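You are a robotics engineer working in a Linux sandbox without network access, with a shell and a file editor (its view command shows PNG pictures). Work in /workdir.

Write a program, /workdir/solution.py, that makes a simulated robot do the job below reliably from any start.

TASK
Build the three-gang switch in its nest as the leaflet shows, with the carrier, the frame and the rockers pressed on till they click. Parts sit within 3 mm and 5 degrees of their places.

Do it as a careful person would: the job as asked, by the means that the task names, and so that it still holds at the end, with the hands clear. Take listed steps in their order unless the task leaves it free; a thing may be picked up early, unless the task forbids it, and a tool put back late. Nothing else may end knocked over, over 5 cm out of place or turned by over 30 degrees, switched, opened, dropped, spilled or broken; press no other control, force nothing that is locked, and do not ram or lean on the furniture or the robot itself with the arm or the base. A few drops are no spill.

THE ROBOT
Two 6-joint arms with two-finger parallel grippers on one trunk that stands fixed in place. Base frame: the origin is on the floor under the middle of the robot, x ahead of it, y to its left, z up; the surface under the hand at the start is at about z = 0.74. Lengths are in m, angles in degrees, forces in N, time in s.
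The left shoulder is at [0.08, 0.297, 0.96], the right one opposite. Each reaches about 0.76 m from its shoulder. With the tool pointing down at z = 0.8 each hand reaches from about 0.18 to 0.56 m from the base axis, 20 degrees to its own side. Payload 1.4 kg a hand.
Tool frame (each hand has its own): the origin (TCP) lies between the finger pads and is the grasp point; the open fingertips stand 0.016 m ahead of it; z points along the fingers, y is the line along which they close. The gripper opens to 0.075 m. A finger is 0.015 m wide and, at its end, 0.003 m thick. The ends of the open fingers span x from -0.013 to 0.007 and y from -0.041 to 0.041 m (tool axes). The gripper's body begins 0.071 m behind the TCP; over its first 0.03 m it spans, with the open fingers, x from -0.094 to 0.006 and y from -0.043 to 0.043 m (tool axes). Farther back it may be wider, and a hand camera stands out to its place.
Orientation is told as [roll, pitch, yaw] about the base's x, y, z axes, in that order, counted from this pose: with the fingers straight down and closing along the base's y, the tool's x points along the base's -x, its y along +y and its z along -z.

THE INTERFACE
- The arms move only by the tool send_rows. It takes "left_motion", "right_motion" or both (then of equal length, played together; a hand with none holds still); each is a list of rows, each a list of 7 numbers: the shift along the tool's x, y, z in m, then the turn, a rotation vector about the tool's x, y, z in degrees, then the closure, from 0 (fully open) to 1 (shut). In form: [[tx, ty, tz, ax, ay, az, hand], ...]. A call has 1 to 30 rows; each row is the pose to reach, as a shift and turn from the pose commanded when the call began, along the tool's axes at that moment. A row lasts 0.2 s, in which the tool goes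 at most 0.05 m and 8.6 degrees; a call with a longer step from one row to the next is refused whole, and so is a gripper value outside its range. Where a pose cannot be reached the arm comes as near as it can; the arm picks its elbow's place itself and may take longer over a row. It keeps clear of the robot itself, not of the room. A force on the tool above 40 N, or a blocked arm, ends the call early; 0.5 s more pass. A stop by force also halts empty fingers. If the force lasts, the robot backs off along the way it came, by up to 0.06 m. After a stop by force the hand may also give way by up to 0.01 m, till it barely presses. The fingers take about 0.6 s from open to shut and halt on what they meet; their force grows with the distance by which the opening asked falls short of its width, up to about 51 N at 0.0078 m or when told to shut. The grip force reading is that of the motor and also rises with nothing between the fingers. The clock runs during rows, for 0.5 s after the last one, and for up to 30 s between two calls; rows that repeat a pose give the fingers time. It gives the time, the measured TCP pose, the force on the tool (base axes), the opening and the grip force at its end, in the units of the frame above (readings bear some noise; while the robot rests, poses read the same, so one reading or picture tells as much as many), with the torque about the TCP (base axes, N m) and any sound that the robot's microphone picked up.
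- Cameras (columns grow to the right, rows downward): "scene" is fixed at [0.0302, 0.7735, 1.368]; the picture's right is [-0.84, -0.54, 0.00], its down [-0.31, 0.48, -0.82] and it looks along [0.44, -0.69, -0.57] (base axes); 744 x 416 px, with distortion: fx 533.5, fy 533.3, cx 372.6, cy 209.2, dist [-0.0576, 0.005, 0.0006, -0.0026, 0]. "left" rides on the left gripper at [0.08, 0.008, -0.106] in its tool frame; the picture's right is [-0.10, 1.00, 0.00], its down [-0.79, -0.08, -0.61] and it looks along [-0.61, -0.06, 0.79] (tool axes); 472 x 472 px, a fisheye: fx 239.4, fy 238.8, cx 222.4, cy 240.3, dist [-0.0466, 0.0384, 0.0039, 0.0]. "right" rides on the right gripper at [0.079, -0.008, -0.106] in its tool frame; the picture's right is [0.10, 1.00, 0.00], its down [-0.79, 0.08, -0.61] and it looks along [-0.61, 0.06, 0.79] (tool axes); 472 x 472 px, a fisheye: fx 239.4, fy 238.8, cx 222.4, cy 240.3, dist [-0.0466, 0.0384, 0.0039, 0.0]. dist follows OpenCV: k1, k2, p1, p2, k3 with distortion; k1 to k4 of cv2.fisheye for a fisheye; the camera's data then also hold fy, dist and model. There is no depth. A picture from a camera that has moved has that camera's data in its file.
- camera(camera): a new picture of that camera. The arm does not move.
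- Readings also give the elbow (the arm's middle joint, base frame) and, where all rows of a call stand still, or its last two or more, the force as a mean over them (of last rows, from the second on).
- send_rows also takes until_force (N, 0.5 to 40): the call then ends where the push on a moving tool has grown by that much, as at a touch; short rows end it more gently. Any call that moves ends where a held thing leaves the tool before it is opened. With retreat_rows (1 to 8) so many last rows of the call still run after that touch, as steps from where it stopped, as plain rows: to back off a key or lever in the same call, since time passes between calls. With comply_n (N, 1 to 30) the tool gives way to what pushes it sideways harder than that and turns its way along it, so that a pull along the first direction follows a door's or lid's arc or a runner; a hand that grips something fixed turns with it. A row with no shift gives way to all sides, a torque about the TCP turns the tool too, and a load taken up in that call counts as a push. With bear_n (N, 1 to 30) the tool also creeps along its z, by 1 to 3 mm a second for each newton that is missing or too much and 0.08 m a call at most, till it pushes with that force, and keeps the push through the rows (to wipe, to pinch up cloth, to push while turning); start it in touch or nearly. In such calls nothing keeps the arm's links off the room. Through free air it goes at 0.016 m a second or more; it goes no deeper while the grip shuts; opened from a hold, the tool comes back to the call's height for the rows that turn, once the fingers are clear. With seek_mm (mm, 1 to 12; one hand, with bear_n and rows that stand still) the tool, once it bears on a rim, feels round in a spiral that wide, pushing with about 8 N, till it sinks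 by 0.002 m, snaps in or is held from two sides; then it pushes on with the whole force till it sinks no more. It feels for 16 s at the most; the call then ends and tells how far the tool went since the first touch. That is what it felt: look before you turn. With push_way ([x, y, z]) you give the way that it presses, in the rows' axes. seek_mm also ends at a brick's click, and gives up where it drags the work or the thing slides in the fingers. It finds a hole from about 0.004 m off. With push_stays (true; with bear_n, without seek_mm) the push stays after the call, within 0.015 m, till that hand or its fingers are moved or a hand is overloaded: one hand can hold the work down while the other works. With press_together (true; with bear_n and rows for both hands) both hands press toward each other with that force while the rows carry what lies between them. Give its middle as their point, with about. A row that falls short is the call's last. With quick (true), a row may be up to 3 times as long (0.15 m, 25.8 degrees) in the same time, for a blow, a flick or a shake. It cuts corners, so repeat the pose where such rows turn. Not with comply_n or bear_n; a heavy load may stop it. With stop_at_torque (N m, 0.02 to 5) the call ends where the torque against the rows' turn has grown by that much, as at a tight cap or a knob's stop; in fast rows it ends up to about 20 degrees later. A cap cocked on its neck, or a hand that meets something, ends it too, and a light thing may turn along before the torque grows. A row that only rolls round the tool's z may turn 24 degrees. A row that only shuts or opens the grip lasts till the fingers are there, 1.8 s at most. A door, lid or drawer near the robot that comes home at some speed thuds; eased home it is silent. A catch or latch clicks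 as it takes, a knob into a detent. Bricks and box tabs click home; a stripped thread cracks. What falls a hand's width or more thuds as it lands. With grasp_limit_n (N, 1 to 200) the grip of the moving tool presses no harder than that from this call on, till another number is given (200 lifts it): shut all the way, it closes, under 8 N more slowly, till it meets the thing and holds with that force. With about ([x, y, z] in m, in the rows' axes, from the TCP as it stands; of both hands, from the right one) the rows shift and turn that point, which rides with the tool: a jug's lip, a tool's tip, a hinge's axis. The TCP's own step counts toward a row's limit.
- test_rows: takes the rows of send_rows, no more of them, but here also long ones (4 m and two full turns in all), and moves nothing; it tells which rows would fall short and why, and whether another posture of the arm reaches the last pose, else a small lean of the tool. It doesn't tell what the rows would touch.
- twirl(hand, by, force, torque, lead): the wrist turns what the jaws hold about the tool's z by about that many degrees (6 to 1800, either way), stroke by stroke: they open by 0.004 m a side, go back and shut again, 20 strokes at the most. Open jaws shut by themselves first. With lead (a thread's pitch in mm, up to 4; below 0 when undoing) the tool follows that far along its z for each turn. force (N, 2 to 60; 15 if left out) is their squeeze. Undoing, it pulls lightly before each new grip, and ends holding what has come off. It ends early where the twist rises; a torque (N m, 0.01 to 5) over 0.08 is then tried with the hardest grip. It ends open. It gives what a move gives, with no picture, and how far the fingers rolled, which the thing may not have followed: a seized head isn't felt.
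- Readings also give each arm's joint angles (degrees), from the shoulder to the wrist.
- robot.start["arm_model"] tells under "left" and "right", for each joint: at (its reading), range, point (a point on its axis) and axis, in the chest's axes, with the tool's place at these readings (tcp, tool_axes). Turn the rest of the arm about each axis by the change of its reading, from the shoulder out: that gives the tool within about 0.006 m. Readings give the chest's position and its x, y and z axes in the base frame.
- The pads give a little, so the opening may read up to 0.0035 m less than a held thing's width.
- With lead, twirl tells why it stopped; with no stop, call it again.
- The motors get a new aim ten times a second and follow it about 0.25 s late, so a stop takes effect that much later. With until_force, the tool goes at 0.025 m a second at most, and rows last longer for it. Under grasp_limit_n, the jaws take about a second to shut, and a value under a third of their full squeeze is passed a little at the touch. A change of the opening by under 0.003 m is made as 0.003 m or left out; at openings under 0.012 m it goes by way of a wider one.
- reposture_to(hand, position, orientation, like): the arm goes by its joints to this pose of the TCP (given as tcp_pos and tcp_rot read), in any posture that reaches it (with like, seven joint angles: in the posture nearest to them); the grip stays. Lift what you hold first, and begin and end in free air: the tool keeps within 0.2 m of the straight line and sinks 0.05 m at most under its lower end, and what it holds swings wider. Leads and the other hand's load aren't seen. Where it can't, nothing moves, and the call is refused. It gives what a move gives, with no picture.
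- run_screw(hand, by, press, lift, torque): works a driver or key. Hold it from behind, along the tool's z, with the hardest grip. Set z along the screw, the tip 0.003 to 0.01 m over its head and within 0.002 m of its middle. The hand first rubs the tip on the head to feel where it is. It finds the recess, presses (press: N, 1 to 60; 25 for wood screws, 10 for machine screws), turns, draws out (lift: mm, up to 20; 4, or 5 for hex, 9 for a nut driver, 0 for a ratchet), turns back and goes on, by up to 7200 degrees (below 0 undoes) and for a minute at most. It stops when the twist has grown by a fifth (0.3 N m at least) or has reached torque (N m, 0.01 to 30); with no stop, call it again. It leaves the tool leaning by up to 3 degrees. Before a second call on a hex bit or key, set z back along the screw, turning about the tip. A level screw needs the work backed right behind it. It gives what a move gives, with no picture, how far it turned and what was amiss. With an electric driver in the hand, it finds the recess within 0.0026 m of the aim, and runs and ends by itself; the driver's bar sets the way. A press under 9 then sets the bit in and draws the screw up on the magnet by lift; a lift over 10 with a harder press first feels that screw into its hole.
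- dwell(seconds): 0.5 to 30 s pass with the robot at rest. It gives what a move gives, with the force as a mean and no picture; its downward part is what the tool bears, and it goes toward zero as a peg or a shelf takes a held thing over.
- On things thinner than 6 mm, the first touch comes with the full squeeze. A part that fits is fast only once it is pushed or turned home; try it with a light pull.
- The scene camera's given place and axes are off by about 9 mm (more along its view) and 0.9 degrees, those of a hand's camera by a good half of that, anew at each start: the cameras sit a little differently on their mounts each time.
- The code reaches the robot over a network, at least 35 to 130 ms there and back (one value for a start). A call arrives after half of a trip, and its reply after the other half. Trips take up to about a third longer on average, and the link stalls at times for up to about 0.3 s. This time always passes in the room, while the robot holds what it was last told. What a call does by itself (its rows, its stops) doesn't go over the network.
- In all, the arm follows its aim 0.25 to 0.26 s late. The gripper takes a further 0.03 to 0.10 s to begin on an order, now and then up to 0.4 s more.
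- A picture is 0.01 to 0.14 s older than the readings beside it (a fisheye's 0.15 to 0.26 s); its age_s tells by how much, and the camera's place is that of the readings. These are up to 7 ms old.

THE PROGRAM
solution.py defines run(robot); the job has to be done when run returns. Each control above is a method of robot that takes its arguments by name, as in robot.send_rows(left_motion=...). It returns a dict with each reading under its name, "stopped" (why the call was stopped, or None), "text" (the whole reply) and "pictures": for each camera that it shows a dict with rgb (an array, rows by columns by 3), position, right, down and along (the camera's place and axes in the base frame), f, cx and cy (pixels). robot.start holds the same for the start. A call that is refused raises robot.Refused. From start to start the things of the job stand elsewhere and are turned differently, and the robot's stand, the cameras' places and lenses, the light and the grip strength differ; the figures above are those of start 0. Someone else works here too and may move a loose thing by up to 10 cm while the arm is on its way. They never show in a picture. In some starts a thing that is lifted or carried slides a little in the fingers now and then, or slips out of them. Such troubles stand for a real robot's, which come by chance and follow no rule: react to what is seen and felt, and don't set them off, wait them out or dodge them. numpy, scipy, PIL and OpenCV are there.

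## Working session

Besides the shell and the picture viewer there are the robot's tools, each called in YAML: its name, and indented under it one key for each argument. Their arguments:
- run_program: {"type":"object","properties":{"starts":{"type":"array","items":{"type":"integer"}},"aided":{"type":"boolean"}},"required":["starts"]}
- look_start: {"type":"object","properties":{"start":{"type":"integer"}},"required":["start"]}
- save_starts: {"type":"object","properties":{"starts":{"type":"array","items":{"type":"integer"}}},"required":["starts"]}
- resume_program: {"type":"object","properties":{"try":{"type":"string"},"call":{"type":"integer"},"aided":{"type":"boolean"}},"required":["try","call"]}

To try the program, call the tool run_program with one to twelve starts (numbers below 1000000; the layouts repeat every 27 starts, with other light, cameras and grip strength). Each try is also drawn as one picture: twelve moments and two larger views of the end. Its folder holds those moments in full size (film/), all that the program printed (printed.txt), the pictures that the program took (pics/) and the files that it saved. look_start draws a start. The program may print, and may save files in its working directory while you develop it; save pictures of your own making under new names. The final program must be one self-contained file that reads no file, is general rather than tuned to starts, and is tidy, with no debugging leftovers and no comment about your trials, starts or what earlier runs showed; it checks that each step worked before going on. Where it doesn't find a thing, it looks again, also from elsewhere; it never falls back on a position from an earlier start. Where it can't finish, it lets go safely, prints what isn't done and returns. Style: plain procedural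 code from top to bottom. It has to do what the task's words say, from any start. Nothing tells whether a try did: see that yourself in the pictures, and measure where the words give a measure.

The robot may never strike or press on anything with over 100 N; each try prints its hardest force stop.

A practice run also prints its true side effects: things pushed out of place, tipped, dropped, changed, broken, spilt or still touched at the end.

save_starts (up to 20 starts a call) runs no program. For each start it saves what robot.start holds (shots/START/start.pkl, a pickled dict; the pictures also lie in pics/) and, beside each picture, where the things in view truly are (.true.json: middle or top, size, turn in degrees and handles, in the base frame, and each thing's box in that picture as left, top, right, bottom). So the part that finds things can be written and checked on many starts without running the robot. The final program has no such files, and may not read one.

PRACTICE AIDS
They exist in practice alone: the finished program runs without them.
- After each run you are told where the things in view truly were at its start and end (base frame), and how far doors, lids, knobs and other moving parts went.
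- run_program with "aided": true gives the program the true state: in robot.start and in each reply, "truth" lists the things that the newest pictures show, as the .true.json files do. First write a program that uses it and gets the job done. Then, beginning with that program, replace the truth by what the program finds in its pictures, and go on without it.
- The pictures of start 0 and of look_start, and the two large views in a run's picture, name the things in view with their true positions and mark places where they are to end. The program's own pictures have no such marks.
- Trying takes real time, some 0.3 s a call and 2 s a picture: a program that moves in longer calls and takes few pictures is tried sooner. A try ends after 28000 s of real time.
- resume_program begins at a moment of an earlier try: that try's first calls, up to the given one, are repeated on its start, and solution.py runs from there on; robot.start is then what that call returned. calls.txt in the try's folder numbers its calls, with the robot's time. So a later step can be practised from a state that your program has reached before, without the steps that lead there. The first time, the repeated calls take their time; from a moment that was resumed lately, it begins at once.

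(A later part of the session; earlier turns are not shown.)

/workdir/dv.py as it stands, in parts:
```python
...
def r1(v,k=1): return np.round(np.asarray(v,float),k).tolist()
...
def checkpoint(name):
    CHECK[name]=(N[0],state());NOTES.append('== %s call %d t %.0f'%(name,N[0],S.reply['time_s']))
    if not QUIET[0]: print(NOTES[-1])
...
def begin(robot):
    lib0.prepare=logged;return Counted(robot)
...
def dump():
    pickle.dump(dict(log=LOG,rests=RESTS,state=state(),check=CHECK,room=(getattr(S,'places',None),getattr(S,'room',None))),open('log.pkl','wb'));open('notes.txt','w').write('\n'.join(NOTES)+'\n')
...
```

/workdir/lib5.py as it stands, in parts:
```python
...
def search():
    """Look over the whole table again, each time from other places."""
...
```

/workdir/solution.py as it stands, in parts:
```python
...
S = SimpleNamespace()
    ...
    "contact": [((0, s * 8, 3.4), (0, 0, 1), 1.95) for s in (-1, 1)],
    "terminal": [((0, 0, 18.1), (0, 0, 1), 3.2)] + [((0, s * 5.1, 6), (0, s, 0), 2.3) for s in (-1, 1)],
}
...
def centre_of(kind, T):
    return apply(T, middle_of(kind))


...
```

View /workdir/v/a.png

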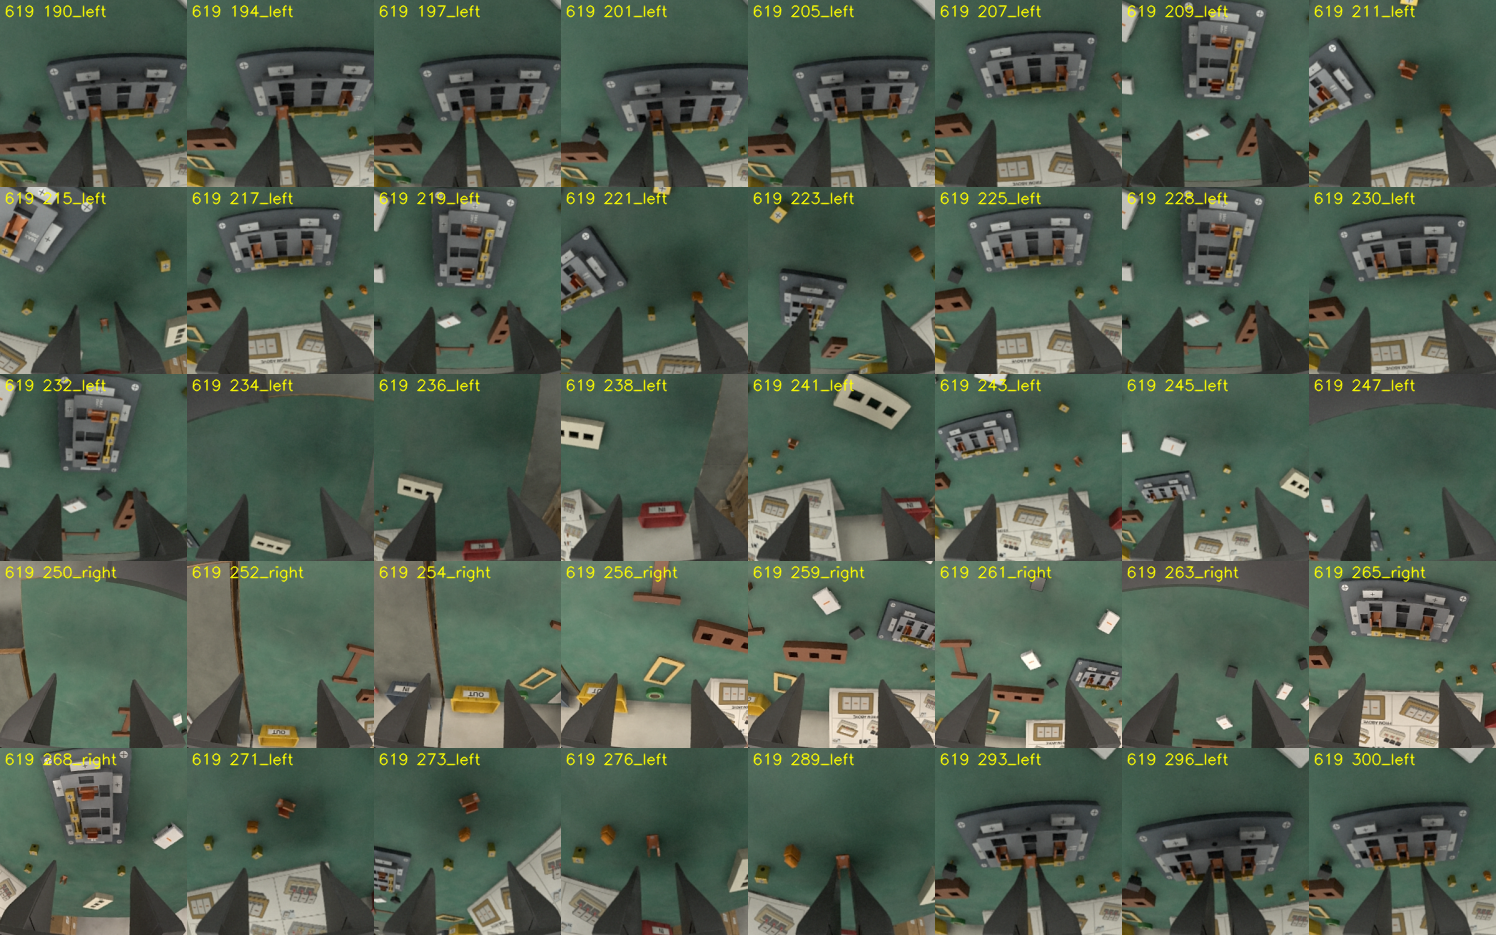

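```bash
cd /workdir; cat lib4.py
```

```text
from lib3 import *

# ---------------------------------------------------------------- pushing with soft joints

STIFFNESS = np.array([80, 80, 80, 10, 10, 10.0])
NONE, DOWNWARD = np.zeros(3), np.array([0, 0, -1.0])


def pushing(hand, T, force, at, shake):
    """The motor pose with which the tool, truly at T, presses with this force at that point."""
    q = inverse(hand, motor_pose(hand, T))[0]
    back = inv(forward(hand, q))
    torques = [(apply(forward(hand, q + step) @ back, at) - at) @ force / 1e-5 for step in np.eye(6) * 1e-5]
    return forward(hand, q - S.droop[hand] + torques / STIFFNESS + STICKING * shake)


def stroke(hand, stages, shake=0.6):
    """Go through stages, each the rows that it takes, a tool pose, a force and the point where that acts."""
    rows = []
    for (_, A, force_a, at_a), (count, B, force_b, at_b) in zip(stages, stages[1:]):
        for share in np.arange(1, count + 1) / count:
            rows.append(pushing(hand, blend(A, B, share), force_a + share * (force_b - force_a), at_a + share * (at_b - at_a),
                                shake * (-1) ** len(rows)))
    return play(hand, rows)


def rise(hand, height):
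    """Straight up from where the tool is."""
    T = where(hand)
    return play(hand, [motor_pose(hand, drawn_in(hand, shift(z=z) @ T)) for z in height * np.array([0, 0.1, 0.25, 0.45, 0.7, 1])])


def use(hand):
    """Get the other arm out of the way."""
    if S.working not in (hand, None):
        park(S.working, OPEN)
    S.working = hand


# ---------------------------------------------------------------- taking and laying down

def hand_for(at):
    return "left" if at[1] + 0.08 * SIDE.get(S.working, 0) > 0 else "right"


def look_at(hand, at, distance, aside=0, least_tilt=0):
    """A picture of a place from nearby, as steep as the arm's reach allows and, if it can, from aside."""
    use(hand)
    out = at - arm_base(hand)
    for share, tilt in itertools.product((1, 0.5, 0), range(least_tilt, 60, 4)):
        T = lifted(viewpoint(hand, at, np.degrees(np.arctan2(out[1], out[0])) + share * aside, tilt, distance, 12), SAFE - 0.012)
        if reachable(hand, T):
            break
    travel(hand, T, OPEN)
    return look(hand)


def note_neighbours(pic, part, moved):
    """Place the things around a part anew from the picture in which it seemed to have moved by so much."""
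    for other in without(S.loose + S.fixtures, part):
        if norm((other.pose - part.pose)[:2, 3]) < 0.06 + norm(size_of(other.kind) + size_of(part.kind)) / 2:
            T, score = max((refit(pic, other.kind, shift(*share * moved[:2]) @ other.pose, off=0.012) for share in (0, 1)),
                           key=lambda found: found[1])
            if score > 0.62 and (other.kind != part.kind or norm((T - part.pose)[:2, 3]) > 0.012):
                other.pose = T


def still_there(hand, part):
    """Look at a loose part from nearby, twice if it may have toppled, and note how it lies now."""
    at, distance = centre_of(part.kind, part.pose), 0.155 + norm(size_of(part.kind)) / 2
    pics = [look_at(hand, at, distance)]
    found = recognise(pics, part.kind, at, 0.02, True)
    if found.score < 0.62 or not part.upright:
        pics.append(look_at(hand, at, distance - 0.02, 50 * SIDE[hand] * np.sign(at[1] * SIDE[hand] - 0.3), 25))
        found = recognise(pics, part.kind, at, 0.02, False, rest_of(part))
    note("close", part.kind, "%.2f" % found.score, r1(at[:2], 3), "up %.1f" % found.pose[2, 2], r1(centre_of(part.kind, found.pose) - at, 3), part=(part.kind, found.pose))
    leaning = propped(pics, part) if found.score < 0.56 and part.kind not in LARGE else None
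    part.leans = bool(leaning and leaning.score > 0.85)
    found = leaning if part.leans else found
    if found.score < 0.52:
        return False
    part.pose, part.upright = found.pose, found.upright
    note_neighbours(pics[0], part, centre_of(part.kind, part.pose) - at)
    return True


def between_pads(held, grip):
    """The pose nearest to held that the pads allow: the grip's, but slid and turned in their plane."""
    slid = held @ grip
    x, _, z = apply(slid, TIP)
    return shift(x, 0, z) @ turn("y", np.degrees(np.arctan2(slid[0, 2], slid[2, 2]))) @ shift(*-TIP) @ inv(grip)


def fit_held(pic, kind, held, spread, reaches=(2, 1.5, 1, 1, 0.7, 0.7)):
    """Fit the part in the hand; spread counts about and along level axes at the fingertips."""
    down = pic["pose"][2, :3] @ S.mount[pic["hand"]][:3, :3].T * -1
    frame = shift(*TIP) @ turn("y", np.degrees(np.arctan2(down[0], down[2])))
    views = [(pic, S.mount[pic["hand"]], MODELS[kind], covered_in(pic))]
    held, edges = fit_edges(views, frame, spread, reaches, inv(frame) @ held)
    return (edges + shape_score(pic, kind, pic["pose"] @ inv(S.mount[pic["hand"]]) @ held)) / 2, held


def best_fit(fits):
    return max(fits, key=lambda fit: fit[0])


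def roomy_gap(tool, gaps, things):
    """The first of the openings that leaves the hand room at this pose, or about as much as any of them does."""
    gaps = np.minimum(gaps, OPEN)
    tools = np.tile(tool, (len(gaps), 1, 1))
    room = np.minimum(clearance(tools, gaps, things), headroom(tools, gaps))
    return gaps[np.argmax(room >= min(room.max() - 0.4 * MM, 2.5 * MM))]


def note_grip(hand, kind, expected, reach):
    """Fit the part between the shut fingers while it still stands on its support."""
    pic, along = look(hand), where(hand)[:3, :3].T @ np.cross(where(hand)[:3, 1], DOWNWARD)
    _, held = best_fit(fit_held(pic, kind, shift(*along * slide * MM) @ expected, (0.25, 0.3, 0.25, 1.5, 0.5, 0.5))
                       for slide in range(-reach, reach + 1, 3))
    note("shut %.2f" % _, tw(held @ inv(expected)), part=(kind, where(hand) @ held))
    S.held = SimpleNamespace(kind=kind, pose=held, width=width(hand), corners=corners(HULLS[kind]).reshape(-1, 3),
                             taken_from=where(hand) @ held)
    S.held.edges = cross_edges(pic, held)


def hover(hand, part, tool, gap):
    """Bring the hand over a loose part, with the tool's pose given in the part's frame, and find the part from there."""
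    use(hand)
    for _ in range(2):
        if not travel(hand, shift(z=0.026) @ part.pose @ tool, gap, ease=True):
            return False
        pic, before = look(hand), part.pose
        T, score = refit(pic, part.kind, before, height_doubt=0.5)
        if score < 0.65:
            T, score = max((T, score), refit(pic, part.kind, before, off=0.022), key=lambda found: found[1])
        note("pre %.2f" % score, tw(inv(part.pose) @ T), part=(part.kind, T))
        if score < 0.5:
            return False
        part.pose, part.upright = T, False
        if norm((T - before)[:3, 3]) < 0.012:
            break
    return True


def drag(plan):
    """Hook the shut fingertips into a part, or shut them around it, and pull it over the mat."""
    hand, part, slide = plan.hand, plan.part, plan.place @ inv(plan.part.pose)
    level = part.pose[2, 3]
    if not hover(hand, part, plan.path[0], min(plan.gap + 0.008, OPEN)):
        return
    tool = part.pose @ plan.path[0]
    at, above_it = apply(tool, LOWER_TIP), shift(z=0.012) @ tool
    if reachable(hand, tool, 4 * MM) and settle(hand, above_it, (2 * MM, 2 * MM, 4 * MM), plan.gap, plan.gap, np.zeros(3)):
        if plan.gap:
            settle(hand, tool, 2 * MM, plan.gap, plan.gap, np.zeros(3))
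            play(hand, [S.command[hand]] * 3, 0)
        else:
            stroke(hand, [(0, above_it, NONE, at), (6, tool, DOWNWARD, at)])
        note("caught %.1f" % (width(hand) / MM), r1((where(hand) - tool)[:3, 3] / MM))
        stroke(hand, [(4, T, DOWNWARD, apply(T, LOWER_TIP)) for T in part.pose @ plan.path])
        play(hand, [S.command[hand]] * 3, plan.gap)
        note("dragged", r1((where(hand) - tool)[:3, 3] / MM), force_of(hand))
        part.pose = slide @ part.pose
    part.pose[2, 3] = level
    rise(hand, 0.04)


def reachable_skew(plan, gap):
    """The skew nearest to the planned one at which the hand has reach and room for the part as it lies now, or None."""
    for more in (0, 3, -3, 6, -6, 9, -9, 12, -12):
        tool = skewed(plan.part, plan.skew + more) @ grips_of(plan.part.kind).poses[plan.grip]
        if reachable(plan.hand, tool, 4 * MM) and (not more or clearance(tool[None], gap, obstacles(plan.part))[0] > 0):
            return plan.skew + more
    return None


def take(plan, lift=0.035):
    """Grip a loose part and lift it. Returns whether it is in the hand."""
    hand, part, kind = plan.hand, plan.part, plan.part.kind
    grip, wide = grips_of(kind).poses[plan.grip], grips_of(kind).widths[plan.grip]
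    gap = roomy_gap(skewed(part, plan.skew) @ grip, opening(wide, plan.skew) + np.arange(12, -1, -3) * MM, obstacles(part))
    if plan.way == "off":
        use(hand)
        travel(hand, shift(z=0.026) @ skewed(part, plan.skew) @ grip, gap, ease=True)
    elif not hover(hand, part, inv(part.pose) @ skewed(part, plan.skew) @ grip, gap):
        return False
    skew = reachable_skew(plan, gap)
    note("skew", skew) if skew != plan.skew else None
    if skew is None:
        return False
    goal, tight = skewed(part, skew) @ grip, np.clip((gap - wide) / 6, 0.7 * MM, 2.5 * MM)
    # At full reach the arm may spring upwards and a part that gets away is lost: take a deeper hold, and keep any hold.
    far = at_full_reach(hand, goal)
    goal = shift(z=-np.clip(headroom(goal, gap) - 8 * MM, 0, 3 * MM * far)) @ goal
    lead, narrow = np.zeros(3), gap if plan.way == "off" else min(gap, max(opening(wide, skew) - 4 * MM, wide + 7 * MM))
    if (settle(hand, shift(z=0.018) @ goal, (tight, tight, 4 * MM), gap, gap, lead)
            and settle(hand, goal, 1.4 * MM, gap, narrow, lead)):
        before = where(hand)
        shut = any(play(hand, [S.command[hand]] * 3, 0) for _ in range(2))
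        jump = (where(hand) - before)[:3, 3]
        note("off", r1((before - goal)[:3, 3] / MM), "jump", r1(jump / MM), "w %.1f" % ((width(hand) - wide) / MM))
        as_planned = -3.8 * MM < width(hand) - wide < (0.03 if skew else 1.5 * MM)
        if as_planned or shut and width(hand) > 2 * MM and (far or plan.way == "off"):
            now = shift(*jump[:2] / 2, max(jump[2], 0) / 2) @ skewed(part, skew)
            note_grip(hand, kind, between_pads(inv(where(hand)) @ now, grip), 12 if abs(skew) > 6 else 3)
            S.held.awry = not as_planned or far and apply(inv(S.held.pose) - grip, LOWER_TIP)[2] < -4.5 * MM
            note("AWRY") if S.held.awry else None
            S.loose, S.doubted = without(S.loose, part), []
            rise(hand, lift)
            return holding(hand)
        S.doubted += [rest_of(part)] * (width(hand) > 2 * MM)
        play(hand, [S.command[hand]], gap)
    rise(hand, 0.04)
    return False


def holding(hand):
    """Whether the part is still between the fingers."""
    if S.held and width(hand) < S.held.width - 2.5 * MM:
        note("DROPPED", S.held.kind, r1(where(hand)[:3, 3], 3))
        S.held = None
    return S.held is not None


def cross_edges(pic, held):
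    """The share of the held part's edges that run from finger to finger and show where they should."""
    model = MODELS[S.held.kind]
    model = picked(model, np.abs(model.ways @ held[1, :3]) > 0.9)
    _, _, _, weights, worth = match_edges(pic, inv(S.mount[pic["hand"]]) @ held, model, 0.8, covered_in(pic))
    return weights.sum() / (worth.sum() + 1e-9)


def follow_large(pic):
    """A large part shows its whole pose in every picture."""
    kind, sight = S.held.kind, centre_of(S.held.kind, S.held.pose) - S.mount[pic["hand"]][:3, 3]
    guesses = [shift(*sight * share) @ shift(*TIP) @ turn("y", pitch) @ shift(*-TIP) @ S.held.pose
               for share, pitch in itertools.product((-0.025, 0, 0.025), (-8, -4, 0, 4, 8))]
    _, held = best_fit(fit_held(pic, kind, T, (2, 2, 2, 3, 3, 3), (4, 3, 2, 1.5, 1, 1, 0.7, 0.7)) for T in guesses)
    note("held %.2f" % _, tw(inv(S.held.pose) @ held))
    S.held.pose = held


def follow(pic):
    """Follow the held part if it has slid or turned between the pads."""
    if S.held.kind in LARGE:
        return follow_large(pic)
    kind, now = S.held.kind, cross_edges(pic, S.held.pose)
    moved = [shift(*TIP) @ shift(z=slide * MM) @ turn("y", pitch) @ shift(*-TIP) @ S.held.pose
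             for slide, pitch in itertools.product((-3, 0, 3, 6), (-8, 0, 8))]
    _, held = best_fit(fit_held(pic, kind, T, (0.2, 4, 0.2, 0.7, 0.4, 1.5)) for T in moved)
    slid = now < 0.5 * S.held.edges and cross_edges(pic, held) > now + 0.25
    note("held %.2f %.2f %.2f" % (S.held.edges, now, cross_edges(pic, held)), tw(inv(shift(*TIP)) @ held @ inv(S.held.pose) @ shift(*TIP)), "SLID" * bool(slid))
    if slid:
        S.held.pose, S.held.edges = held, cross_edges(pic, held)


def let_go(hand, tool):
    """Open the fingers, as far as there is room with the tool at this pose, and rise."""
    play(hand, [reading(hand)] * 2)
    gaps = S.held.width + np.array([20, 16, 13, 11, 9, 7.5, 6]) * MM
    play(hand, [S.command[hand]] * 3, roomy_gap(shift(z=2 * MM) @ tool, gaps, obstacles()))
    note("gap +%.0f" % ((S.gap[hand] - S.held.width) / MM))
    S.held = None
    rise(hand, 0.035)


def lay_down(hand, T):
    """Put the held part on the table at T or, if the hand does not get there, where it came from."""
    for T in (T, S.held.taken_from):
        if travel(hand, shift(z=0.012) @ T @ inv(S.held.pose), ease=True) or not holding(hand):
            break
    if not holding(hand):
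        return
    follow(look(hand))
    kind, tool, at = S.held.kind, T @ inv(S.held.pose), centre_of(S.held.kind, T)
    stroke(hand, [(0, shift(z=0.012) @ tool, NONE, at), (8, tool, NONE, at), (6, shift(z=-2 * MM) @ tool, DOWNWARD, at)])
    miss = where(hand) @ S.held.pose - T
    note("laid", tw(inv(T) @ where(hand) @ S.held.pose))
    let_go(hand, tool)
    S.loose.insert(0, SimpleNamespace(kind=kind, pose=shift(*miss[:2, 3]) @ T, upright=False))


# ---------------------------------------------------------------- putting parts on their seats

def placed(model, T):
    return SimpleNamespace(**dict(vars(model), points=model.points + T[:3, 3], boxes=model.boxes + T[:3, 3]))


def with_parts(model, T=np.eye(4)):
    """The model together with the parts that are built in; T is the nest's pose in its frame."""
    return joined([model] + [placed(MODELS[kind], T @ seat_of(kind, number)) for kind, number in S.built])


def nest_model():
    return with_parts(EMPTY_NEST) if S.housed else BARE_NEST


def nest_seen(pic, kind=None, T=None):
    """The nest's pose as this picture shows it, perhaps with a part at T in the way. Notes in the picture whether it does."""
    covered = covered_in(pic).astype(np.uint8)
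    for box in corners(HULLS[kind] + [[-1.5 * MM], [1.5 * MM]]) if kind else ():
        fill(covered, pic, inv(pic["pose"]) @ T, box)
    nest, score = fit_nest(pic, inv(pic["pose"]) @ S.nest, nest_model(), 12, covered > 0)
    note("nest %.2f" % score, nest=pic["pose"] @ nest)
< truncated lines 305-386 >
...mooth or sunk < -5 * MM or off > 8 * MM:
            lead -= miss[:2, 3] * min(0.5, 2.5 * MM / off)
            break
        if step and off > 2.5 * MM and norm((miss - last)[:2, 3]) < 0.4 * off:
            lead -= 0.7 * miss[:2, 3]
            break
        # The rim's height is known, which tells how far off along the line of sight the part was judged.
        too_low = sunk - np.interp(off, (1.2 * MM, 3 * MM), (0.6 * MM, -0.3 * MM))
        if not anchored and kind not in LARGE and off < 5 * MM and (too_low < -MM or step and abs(too_low) > 0.8 * MM):
            raise_along_sight(hand, np.clip(0.85 * too_low, -3 * MM, 3 * MM))
            anchored = True
        aim, last = aim @ shift(*-miss[:2, 3]) @ turn("z", -yaw_of(miss) * (kind in LARGE)), miss
    # A bar that is wedged in its pocket would lift the housing out of the nest, so it is left there.
    return kind == "bar" and off < 8 * MM and sunk > 3 * MM


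def put_on(hand, seat):
    """Work the held part onto its seat, given in the nest's frame. Returns whether it is on."""
    lead = np.zeros(2)
    for _ in range(4):
        tool = S.nest @ seat @ inv(S.held.pose)
        if not reachable(hand, tool, 0):
            break
        there = travel(hand, shift(z=FITS[S.held.kind]["depth"] * MM + 0.013) @ tool, ease=True)
        if there and holding(hand) and work_in(hand, seat, lead):
            return True
        rise(hand, 0.015)
        if not holding(hand):
            break
    return False


def bear_down(hand, T, at, most):
    """Come down on a point and press it ever harder, till something clicks."""
    clicks, stages = S.clicks, [(0, shift(z=0.005) @ T, NONE, at), (4, T, NONE, at), (3, T, 4 * DOWNWARD, at)]
    move(hand, stages[0][1])
    stroke(hand, stages)
    for push in range(8, most + 1, 4):
        stages.append((4, T, push * DOWNWARD, at))
        done = stroke(hand, stages[-2:], 0.4)
        note("press", push, force_of(hand), tw(inv(T) @ where(hand)), sound())
        if not done:
            return
        if S.clicks > clicks:
            break
    stroke(hand, [stages[-1], (6, T, NONE, at)], 0)


def press_home(kind, number, force):
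    """Press a part that lies on its seat with the fingertips."""
    top = seat_of(kind, number) @ shift(z=size_of(kind)[2] + 2 * MM)
    tools = [top @ flip @ aimed((0, 0, 0), 0, tilt) @ shift(*-LOWER_TIP) for flip in FLIPS for tilt in range(6, 48, 3)]
    hand, T = min(itertools.product(HANDS, tools), key=lambda way: strain(way[0], S.nest @ way[1]) + abs(tilt_of(way[1])) / 15)
    use(hand)
    travel(hand, shift(z=0.015) @ S.nest @ T, FITS[kind].get("press", 2) * MM, ease=True)
    nest = nest_seen(look(hand), kind, S.nest @ seat_of(kind, number))
    bear_down(hand, nest @ T, (nest @ top)[:3, 3], force)
    rise(hand, 0.035)


@functools.cache
def skin_of(kind):
    """Points on the part's faces, away from their edges."""
    points = []
    for (low, high), axis, side in itertools.product(MODELS[kind].boxes, range(3), (-1, 1)):
        middle, half = (low + high) / 2, (high - low) / 2
        steps = [np.linspace(-1, 1, 1 + int(size / (1.5 * MM))) * max(size - 1.5 * MM, 0) for size in half]
        steps[axis] = [side * (half[axis] + 0.1 * MM)]
        points += list(middle + np.array(list(itertools.product(*steps))))
    return np.array(points)[::1 + len(points) // 1500]


def among_assembly(kind, T):
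    """The part's model with all that may hide it when it is at T in the nest's frame."""
    boxes = [apply(inv(T) @ P, corners(boxes)) for P, boxes in assembly(np.eye(4))]
    boxes = [np.stack([points.min(1), points.max(1)], 1) for points in boxes]
    return SimpleNamespace(**dict(vars(MODELS[kind]), boxes=np.vstack([MODELS[kind].boxes] + boxes)))


def registered(pic, kind=None, T=None):
    """The picture with its pose taken from the nest's edges, perhaps with a part at T in the way."""
    seen = nest_seen(pic, kind, T)
    return dict(pic, pose=S.nest @ inv(seen) @ pic["pose"])


def nest_views(hand, kind=None, T=None):
    """Close pictures of the whole nest from two sides."""
    use(hand)
    pics = []
    for heading in (0, -80):
        for tilt in range(20, 50, 3):
            goal = lifted(viewpoint(hand, S.nest[:3, 3], heading * SIDE[hand], tilt, 0.18, 11), SAFE - 0.012)
            if reachable(hand, goal):
                break
        travel(hand, goal, OPEN)
        pics.append(registered(look(hand), kind, T))
    return pics


def pitched_bars():
    """Poses in its seat's frame of a bar that has one end at the bottom of its pocket and the other higher, or on the rim."""
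    ways = [(0, 2.5), (0, 5)] + [(over, np.degrees(np.arcsin(10 / (71 - over)))) for over in range(1, 16, 2)]
    return [shift(side * over * MM, 0, 0.036 * np.sin(np.radians(pitch))) @ turn("y", -side * pitch)
            for over, pitch in ways for side in (-1, 1)]


def pose_in(pics, kind, seat):
    """The part's pose in the frame of its seat as these pictures show it; None if it is not there."""
    guesses, fits = [shift(z=height * MM) for height in range(-1, 12, 2)] + pitched_bars() * (kind == "bar"), []
    for T in (seat @ guess for guess in guesses):
        views = [(pic, pic["pose"], among_assembly(kind, T), covered_in(pic)) for pic in pics]
        fits.append(fit_edges(views, S.nest @ T, (0.7, 0.7, 0.7, 0.3, 0.3, 1), (1.5, 1, 1, 0.7, 0.7))[::-1])
    edges, T = best_fit(fits)
    boxes = among_assembly(kind, inv(S.nest) @ T).boxes
    red, blue, _ = chroma(np.vstack([colours_at(pic, T, skin_of(kind), boxes) for pic in pics]))
    warm = np.sum(red - blue > 0.35) / (len(red) + 1)
    note("after", r1([fit[0] for fit in fits], 2), "warm %.2f" % warm, tw(inv(S.nest @ seat) @ T), part=(kind, T))
    return inv(S.nest @ seat) @ T if edges > 0.52 and (warm > 0.35 or kind in ("carrier", "toggle", "rocker")) else None


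def pose_on_seat(kind, number):
    """Look at the seat from three sides to tell how the part stands on it. Also returns the nest's views."""
    seat = seat_of(kind, number)
    near = registered(look(S.working), kind, S.nest @ seat)
    views = nest_views(S.working, kind, S.nest @ seat)
    return pose_in([pic for pic in [near] + views if pic["shows_nest"]] or views, kind, seat), views


def shove_home(miss):
    """Grip the bar again where it stands, at the pose miss in its seat's frame, slide it over its pocket and sink its high end."""
    seat = S.nest @ seat_of("bar", 0)
    plan = direct_plan(SimpleNamespace(kind="bar", pose=seat @ miss), 0)
    note("PLAN bar again", show_plan(plan))
    if np.isfinite(plan.cost) and take(SimpleNamespace(**dict(vars(plan), way="off")), 0):
        now, grip = where(plan.hand) @ S.held.pose, inv(S.held.pose)
        slid, home = shift(*-seat[:3, 0] * miss[0, 3]) @ now, pose(seat[:3, :3], now[:3, 3]) @ shift(*-miss[:3, 3])
        push = 3 * (DOWNWARD - np.sign(miss[2, 0]) * seat[:3, 0])
        stages = ((0, now, NONE), (3, now, push), (6, slid, push), (3, slid, push), (8, home, push))
        stroke(plan.hand, [(rows, T @ grip, force, T[:3, 3]) for rows, T, force in stages])
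        shove_along(plan.hand, home)
        let_go(plan.hand, seat @ grip)


def housing_in(pics):
    """The housing's pose in the frame of its seat, as views of the nest show it; None if they do not."""
    seat, model = S.nest @ seat_of("housing", 0), with_parts(MODELS["housing"], inv(seat_of("housing", 0)))
    pics = [registered(dict(pic, pose=camera_pose(pic))) for pic in pics]
    guesses = [pic["pose"] @ search_edges(pic, inv(pic["pose"]) @ seat @ shift(z=5 * MM), model, 50, range(-30, 31, 5),
                                          covered=covered_in(pic)) for pic in pics]
    views = [(pic, pic["pose"], model, covered_in(pic)) for pic in pics]
    fits = [fit_edges(views, T, (8, 8, 4, 5, 5, 6), (4, 4, 3, 3, 2, 2, 1.5, 1, 1, 0.7))[::-1] for T in [seat] + guesses]
    edges, T = best_fit(fits)
    note("HOUSING %.2f" % edges, tw(inv(seat) @ T), r1([fit[0] for fit in fits], 2), part=("housing", T))
    return inv(seat) @ T if edges > 0.52 else None


# ---------------------------------------------------------------- parts that have fallen onto other things

def depths(eye, ways, T, boxes):
    """How far along each ray the nearest of the boxes at the pose T lies; endless if none does."""
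    eye, ways = apply(inv(T), eye), (ways @ T[:3, :3] + 1e-10)[:, None]
    a, b = (boxes[:, 0] - eye) / ways, (boxes[:, 1] - eye) / ways
    enters, leaves = np.minimum(a, b).max(2), np.maximum(a, b).min(2)
    return np.where(enters < leaves, enters, np.inf).min(1)


def patch_with_rays(pic, at, half, count):
    """A cut-out with its eye, its rays, and how far along each of them the assembly or the table lies."""
    patch = patch_around(pic, at, half, count)
    u, v = np.meshgrid(*[(np.arange(count) - (count - 1) / 2) / patch.focal] * 2)
    patch.eye, patch.ways = patch.view[:3, 3], np.dstack([u, v, np.ones_like(u)]).reshape(-1, 3) @ patch.view[:3, :3].T
    patch.far = np.min([depths(patch.eye, patch.ways, T, boxes) for T, boxes in assembly(S.nest)]
                       + [(TABLE - patch.eye[2]) / np.minimum(patch.ways[:, 2], -0.1)], 0)
    return patch


def changes(pic, before):
    """A cut-out of the nest in which all that differs from an earlier picture is marked."""
    patch = patch_with_rays(pic, S.nest[:3, 3], 0.125, 280)
    pixels = project(before, apply(inv(before["pose"]), patch.eye + patch.ways * patch.far[:, None])).reshape(*patch.valid.shape, 2)
    old, new = (np.dstack(chroma(rgb)) for rgb in (cv2.remap(balanced(before), np.float32(pixels), None, cv2.INTER_LINEAR), patch.rgb))
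    # Shadows darken a little, so darkening has to be strong to count.
    more = np.maximum((new - cv2.dilate(old, np.ones((3, 3)))) / [0.1, 0.1, 0.22],
                      (cv2.erode(old, np.ones((3, 3))) - new) / [0.1, 0.1, 0.5])
    patch.valid &= in_view(before, pixels) & ~lookup(covered_in(before), pixels)
    for other in S.loose + S.fixtures:
        patch.valid &= shadow(patch, other.pose, HULLS[other.kind] + [[-4 * MM], [4 * MM]]) < 0.5
    solid_there = np.maximum(not_mat(patch.rgb), above(-new[..., 2], 0.6, 0.1))
    patch.marked = cv2.medianBlur(np.float32(above(more.max(2), 1, 0.3) * solid_there * patch.valid), 3)
    return patch


def support_gap(points, things):
    """How far each point is from the table and the things."""
    return np.min([points[:, 2] - TABLE] + [distances(T, boxes, points) for T, boxes in things], 0)


def most_marked(patches, points, radius):
    """The point around which most is marked in all cut-outs."""
    amount = np.ones(len(points))
    for patch in patches:
        sight = apply(inv(patch.view), points)
        pixels = sight[:, :2] / sight[:, 2:] * patch.focal + (patch.count - 1) / 2
        amount *= 0.1 + lookup(cv2.GaussianBlur(patch.marked, (0, 0), radius / 2 / 0.0009), pixels)
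    return points[amount.argmax()]


def agreement(kind, T, samples):
    """How well the part at T, as far as the assembly does not hide it, covers just what is marked."""
    both, either = 0, 0.1 * sum(len(marked) for *_, marked in samples) / 4
    for eye, ways, far, marked in samples:
        shows = depths(eye, ways, T, MODELS[kind].boxes) < far
        both, either = both + 2 * marked[shows].sum(), either + marked.sum() + shows.sum()
    return both / either


def tumbled(kind, pics, patches, points, things):
    """The part near one of the points, in whatever pose on the things it fits the marks best; with a score for how sure that is."""
    radius, samples, dice = norm(size_of(kind)) / 2, [], np.random.default_rng(0)
    at = most_marked(patches, points[support_gap(points, things) < radius], radius)
    for patch in patches:
        aside = norm(np.cross(patch.ways, at - patch.eye), axis=1) / norm(patch.ways, axis=1)
        near = dice.permutation(np.nonzero(patch.valid.ravel() & (aside < 1.2 * radius + 0.005))[0])[:1200]
        samples.append((patch.eye, patch.ways[near], patch.far[near], patch.marked.ravel()[near]))
    if sum(marked.sum() / (len(marked) + 1) for *_, marked in samples) < 0.08:
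        return SimpleNamespace(score=0)
    tries = [shift(*at) @ turn("z", yaw) @ pose(rest[:3, :3]) @ shift(*-middle_of(kind))
             for rest in rests_of(kind) for yaw in yaw_of(S.nest) + np.arange(0, 180 if abs(rest[2, 2]) > 0.99 else 360, 22.5)]
    tries = [(agreement(kind, T, samples), T) for T in tries]
    for keep, count, reach in ((40, 20, 0.004), (20, 50, 0.0025), (8, 120, 0.0012), (4, 150, 0.0006)):
        tries = sorted(tries, key=lambda found: -found[0])[:keep]
        for k, _ in itertools.product(range(len(tries)), range(count)):
            centre = shift(*centre_of(kind, tries[k][1]))
            T = centre @ twist(dice.normal(size=6) * reach / np.repeat([radius, 1.5], 3)) @ inv(centre) @ tries[k][1]
            tries[k] = best_fit([tries[k], (agreement(kind, T, samples), T)])
    fits = []
    for _, T in tries:
        level = shift(*centre_of(kind, T))
        views = [(pic, pic["pose"], among_assembly(kind, inv(S.nest) @ T), covered_in(pic)) for pic in pics]
        T, edges = fit_edges(views, level, (4, 4, 4, 1, 1, 1), (2, 1.5, 1, 1, 0.7), inv(level) @ T)
        fits.append((agreement(kind, T, samples) + 0.3 * edges + 0.05 * sum(dots_score(pic, kind, T) for pic in pics), T))
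    score, T = best_fit(fits)
    score *= support_gap(apply(T, skin_of(kind)), things).min() < 0.006
    note("FOUND", kind, r1([fit[0] for fit in fits], 2), r1(centre_of(kind, T), 3), "up %.2f" % T[2, 2], part=(kind, T))
    return SimpleNamespace(kind=kind, pose=T, score=score, upright=False)


def astray(kind):
    """The part that has come to lie on the nest since that was last seen in order."""
    pics = nest_views(S.in_order[0]["hand"])
    points = apply(S.nest, np.mgrid[-90:91:3, -60:61:3, -21:46:3].reshape(3, -1).T * MM)
    return tumbled(kind, pics, [changes(pic, before) for pic, before in zip(pics, S.in_order)], points, assembly(S.nest))


def propped(pics, part):
    """A loose part that may lean on another thing or lie on it: it is what suits its colour better than that thing's."""
    at = centre_of(part.kind, part.pose)
    if min(distances(T, boxes, [at])[0] for T, boxes in obstacles(part)) > norm(size_of(part.kind)) / 2 + 0.01:
        return SimpleNamespace(score=0)
    patches = [patch_with_rays(pic, at, 0.09, 200) for pic in pics]
    for patch in patches:
        own = showing(patch, part.kind)[1]
        for other in without(S.loose + S.fixtures, part):
            there = shadow(patch, other.pose, HULLS[other.kind] + [[-5 * MM], [5 * MM]]) > 0.5
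            own = own * ~(there & (likeness(other.kind, patch.rgb) >= own))
        patch.marked = cv2.morphologyEx(np.float32(above(own, 0.1, 0.04)), cv2.MORPH_CLOSE, np.ones((5, 5)))
    points = np.mgrid[-24:25:2, -24:25:2, 4:41:2].reshape(3, -1).T * MM + [*at[:2], TABLE]
    return tumbled(part.kind, pics, patches, points, obstacles(part))
```

```bash
cd /workdir; cat dv.py; cat t18.py; cat > ex9.py <<'E'
"""get ready, then search three times and compare with the truth"""
import sys;sys.path.insert(0,'/workdir')
import dv,lib5,lib4,lib3
from lib5 import *
def run(robot):
  try:
    dv.QUIET[0]=True
    def build():
        show=lambda:print(' '.join('%s%s%.2f'%(p.kind[:4],r1(centre_of(p.kind,p.pose)[:2],2),p.score) for p in S.loose if p.kind in('terminal','bar','contact','lamp','frame')).replace(', ',','))
        show()
        for k in range(3):
            search();show();checkpoint(f'search{k}')
    lib5.build=build
    lib5.run(dv.begin(robot))
  finally: dv.dump()
E
cp ex9.py solution.py
```

```text
"""development harness: call counting, picture log, notes, checkpoints"""
import builtins,pickle,sys,copy,numpy as np
import lib0
from lib0 import S,untwist
TRUTH=[None];LOG=[];CHECK={};N=[0];QUIET=[False];NOTES=[]
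def r1(v,k=1): return np.round(np.asarray(v,float),k).tolist()
def tw(T):
    v=untwist(T);return '[%.1f %.1f %.1f|%.1f %.1f %.1f]'%(*(v[3:]*1000),*np.degrees(v[:3]))
def note(*a,**k):
    s=' '.join(str(x) for x in a)
    if LOG: LOG[-1].update(k);LOG[-1].setdefault('notes',[]).append(s)
    if s:
        NOTES.append('%d/%d %s'%(N[0],len(LOG)-1,s))
        if not QUIET[0]: print(' ',len(LOG)-1,s)
def sound(): return ' '.join(l for l in S.reply['text'].split('\n') if 'sound' in l.lower() or 'hear' in l.lower() or 'click' in l.lower())+(' STOP '+str(S.reply['stopped']) if S.reply['stopped'] else '')
def force_of(h): return r1(S.reply[h+'_ft_force'],0)
def show_plan(p):
    import lib3 as L
    if not np.isfinite(p.cost): return 'NONE'
    if p.way=='drag': return '%.1f %s DRAG tilt %.0f %s -> %s %.0f'%(p.cost,p.hand[0],L.tilt_of(p.path[0]),r1(L.tilt_of(p.path),0),r1(p.place[:2,3],3),L.yaw_of(p.place))
    G=L.grips_of(p.part.kind).poses[p.grip]
    return '%.1f %s sk%d way %.0f tilt %.0f tip %s %s'%(p.cost,p.hand[0],p.skew,L.yaw_of(G@L.pose(L.DOWN)),L.tilt_of(G),r1(L.apply(G,L.TIP)*1000),'' if not hasattr(p,'place') else '-> %s %.0f up %.1f'%(r1(p.place[:2,3],2),L.yaw_of(p.place),p.place[2,2]))
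for f in(note,tw,r1,sound,force_of,show_plan): setattr(builtins,f.__name__,f)
class Counted:
    def __init__(s,robot): s.r=robot;s.start=robot.start;s.Refused=robot.Refused
    def __getattr__(s,name):
        def call(**k):
            out=getattr(s.r,name)(**k);N[0]+=1
            if name=='camera': TRUTH[0]=out.get('truth')
            if name=='send_rows':
                x=[l for l in out['text'].split('\n') if any(w in l.lower() for w in('sound','hear','click','short','reach','stopped','left the','slip'))]
                if x: note('REPLY',' '.join(x)[:260])
                if out['stopped']:
                    h=[a for a in k if a.endswith('_motion')][0][:-7];T=lib0.reading(h,out)
                    note('AT',r1(T[:3,3],3),'force',out[h+'_ft_force'],'spare %.1f'%(lib0.inverse(h,T)[1]*1000),'rows',len(k[h+'_motion']),sys._getframe(2).f_code.co_name)
            return out
        return call
_prepare=lib0.prepare
def logged(pic,hand,gap):
    p=_prepare(pic,hand,gap);f=sys._getframe(2)
    LOG.append(dict({a:b for a,b in p.items() if a not in('dx','dy')},truth=TRUTH[0],tag=f.f_code.co_name,built=list(S.built),call=N[0]));return p
def state():
    d={k:v for k,v in vars(S).items() if k not in('robot','survey','places','room')}
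    d['in_order']=[{a:b for a,b in p.items() if a not in('dx','dy','balanced','covered')} for p in d.get('in_order',[])]
    d['reply']={k:v for k,v in S.reply.items() if k!='pictures'};return copy.deepcopy(d)
def checkpoint(name):
    CHECK[name]=(N[0],state());NOTES.append('== %s call %d t %.0f'%(name,N[0],S.reply['time_s']))
    if not QUIET[0]: print(NOTES[-1])
builtins.checkpoint=checkpoint
RESTS=[]
def begin(robot):
    lib0.prepare=logged;return Counted(robot)
def resume(robot,d,name=None):
    D=pickle.load(open(f'/workdir/runs/{d}/log.pkl','rb'));S.robot=begin(robot)
    if name is None:
        vars(S).update(dict(loose=[],built=[],fixtures=[],failed=[],droop=dict(left=np.zeros(6),right=np.zeros(6)),held=None,working=None,clicks=0,upset=set(),rests=dict(left=30,right=30)),**D['state']);S.reply=D.get('reply') or D['start'];N[0]=70
    else: N[0],st=D['check'][name];vars(S).update({'detours':0,'searches':0,'doubted':[],'housed':True,**st})
    if 'room' in D: S.places,S.room=D['room']
def dump():
    pickle.dump(dict(log=LOG,rests=RESTS,state=state(),check=CHECK,room=(getattr(S,'places',None),getattr(S,'room',None))),open('log.pkl','wb'));open('notes.txt','w').write('\n'.join(NOTES)+'\n')
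def load(d):
    import glob
    D=pickle.load(open(glob.glob(f'/workdir/runs/{d}*/log.pkl')[0],'rb'));vars(S).update(dict(loose=[],built=[],fixtures=[],failed=[],droop=dict(left=np.zeros(6),right=np.zeros(6)),held=None,working=None,clicks=0,upset=set(),rests=dict(left=30,right=30)),**D['state']);load.D=D;S.detours=0;S.doubted=[];S.housed=True
    if 'room' in D: S.places,S.room=D['room']
    return D['log']
def prep(l): return dict(_prepare(l,l['hand'],l['gap']))
def bgr(p): return np.ascontiguousarray(p['rgb'][...,::-1])
from t17 import *
from t13 import K,things
import time,pickle
QUIET[0]=True
for s in eval(sys.argv[1]):
    P=pics_of(s);t=time.time();NOTES.clear();survey(P);t=time.time()-t
    out=[];M=[]
    for th in things(s%27):
        if th['name'] not in K: continue
        k=K[th['name']];c=[p for p in S.loose if p.kind==k]
        p=min(c,key=lambda p:norm(p.pose[:2,3]-th['centre'][:2])) if c else None
        if p is None or norm(centre_of(k,p.pose)-th['centre'])>.035: out.append('MISS %s %s'%(k,th['centre']))
        else: M.append((th,p))
    A=np.array([centre_of(p.kind,p.pose)[:2] for _,p in M]);B=np.array([th['centre'][:2] for th,_ in M])
    f=lambda v:(A-A.mean(0))@turn('z',v[2])[:2,:2].T+A.mean(0)+v[:2]-B
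    v=least_squares(lambda v:f(v).ravel()/MM,[0,0,0],loss='soft_l1').x
    for (th,p),d in zip(M,f(v)/MM):
        dy=(yaw_of(p.pose)+v[2]-th['yaw']+90)%180-90;ti=np.degrees(np.arccos(min(1,p.pose[2,2])))
        if abs(dy)>10 or abs(ti-th['tilt'])>2 or p.score<.55 or norm(d)>7 or th['tilt']: out.append('%s %s s%.2f d%s yaw%.0f tilt%.0f/%s'%(p.kind,th['centre'][:2],p.score,r1(d,0),dy,ti,th['tilt']))
    print(s,'%.1fs'%t,len(S.loose),'gauge',r1(v*[1e3,1e3,1]),'rms %.1f'%np.sqrt((f(v)**2).mean()*2e6),[(f.kind,round(float(f.score),2)) for f in S.fixtures],'; '.join(out))
    if len(sys.argv)>2: print('\n'.join(n for n in NOTES if sys.argv[2] in n))
    pickle.dump({k:v for k,v in vars(S).items() if k not in('robot','reply')},open(f'sv{s}.pkl','wb'))
    if len(sys.argv)>3:
        tot=0;w=1e-9
        for p in P:
            rgb,valid,pl=from_above(p,TABLE+.012);a=valid*view_worth(p,pl);tot=tot+rgb*a[...,None];w=w+a
        im=np.clip(tot/w[...,None],0,255).astype(np.uint8)[...,::-1].copy();im[S.room<.004]//=2
        im=cv2.resize(np.ascontiguousarray(im.transpose(1,0,2)[::-1,::-1]),None,fx=1.2,fy=1.2)
        for p in S.loose+S.fixtures: cv2.putText(im,'%s%.0f'%(p.kind[:4],p.score*100),(int((.66-p.pose[1,3])*600)+6,int((.86-p.pose[0,3])*600)),0,.4,(0,255,255),1,cv2.LINE_AA)
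        globals().setdefault('ims',[]).append(im);mont(ims,2)
```

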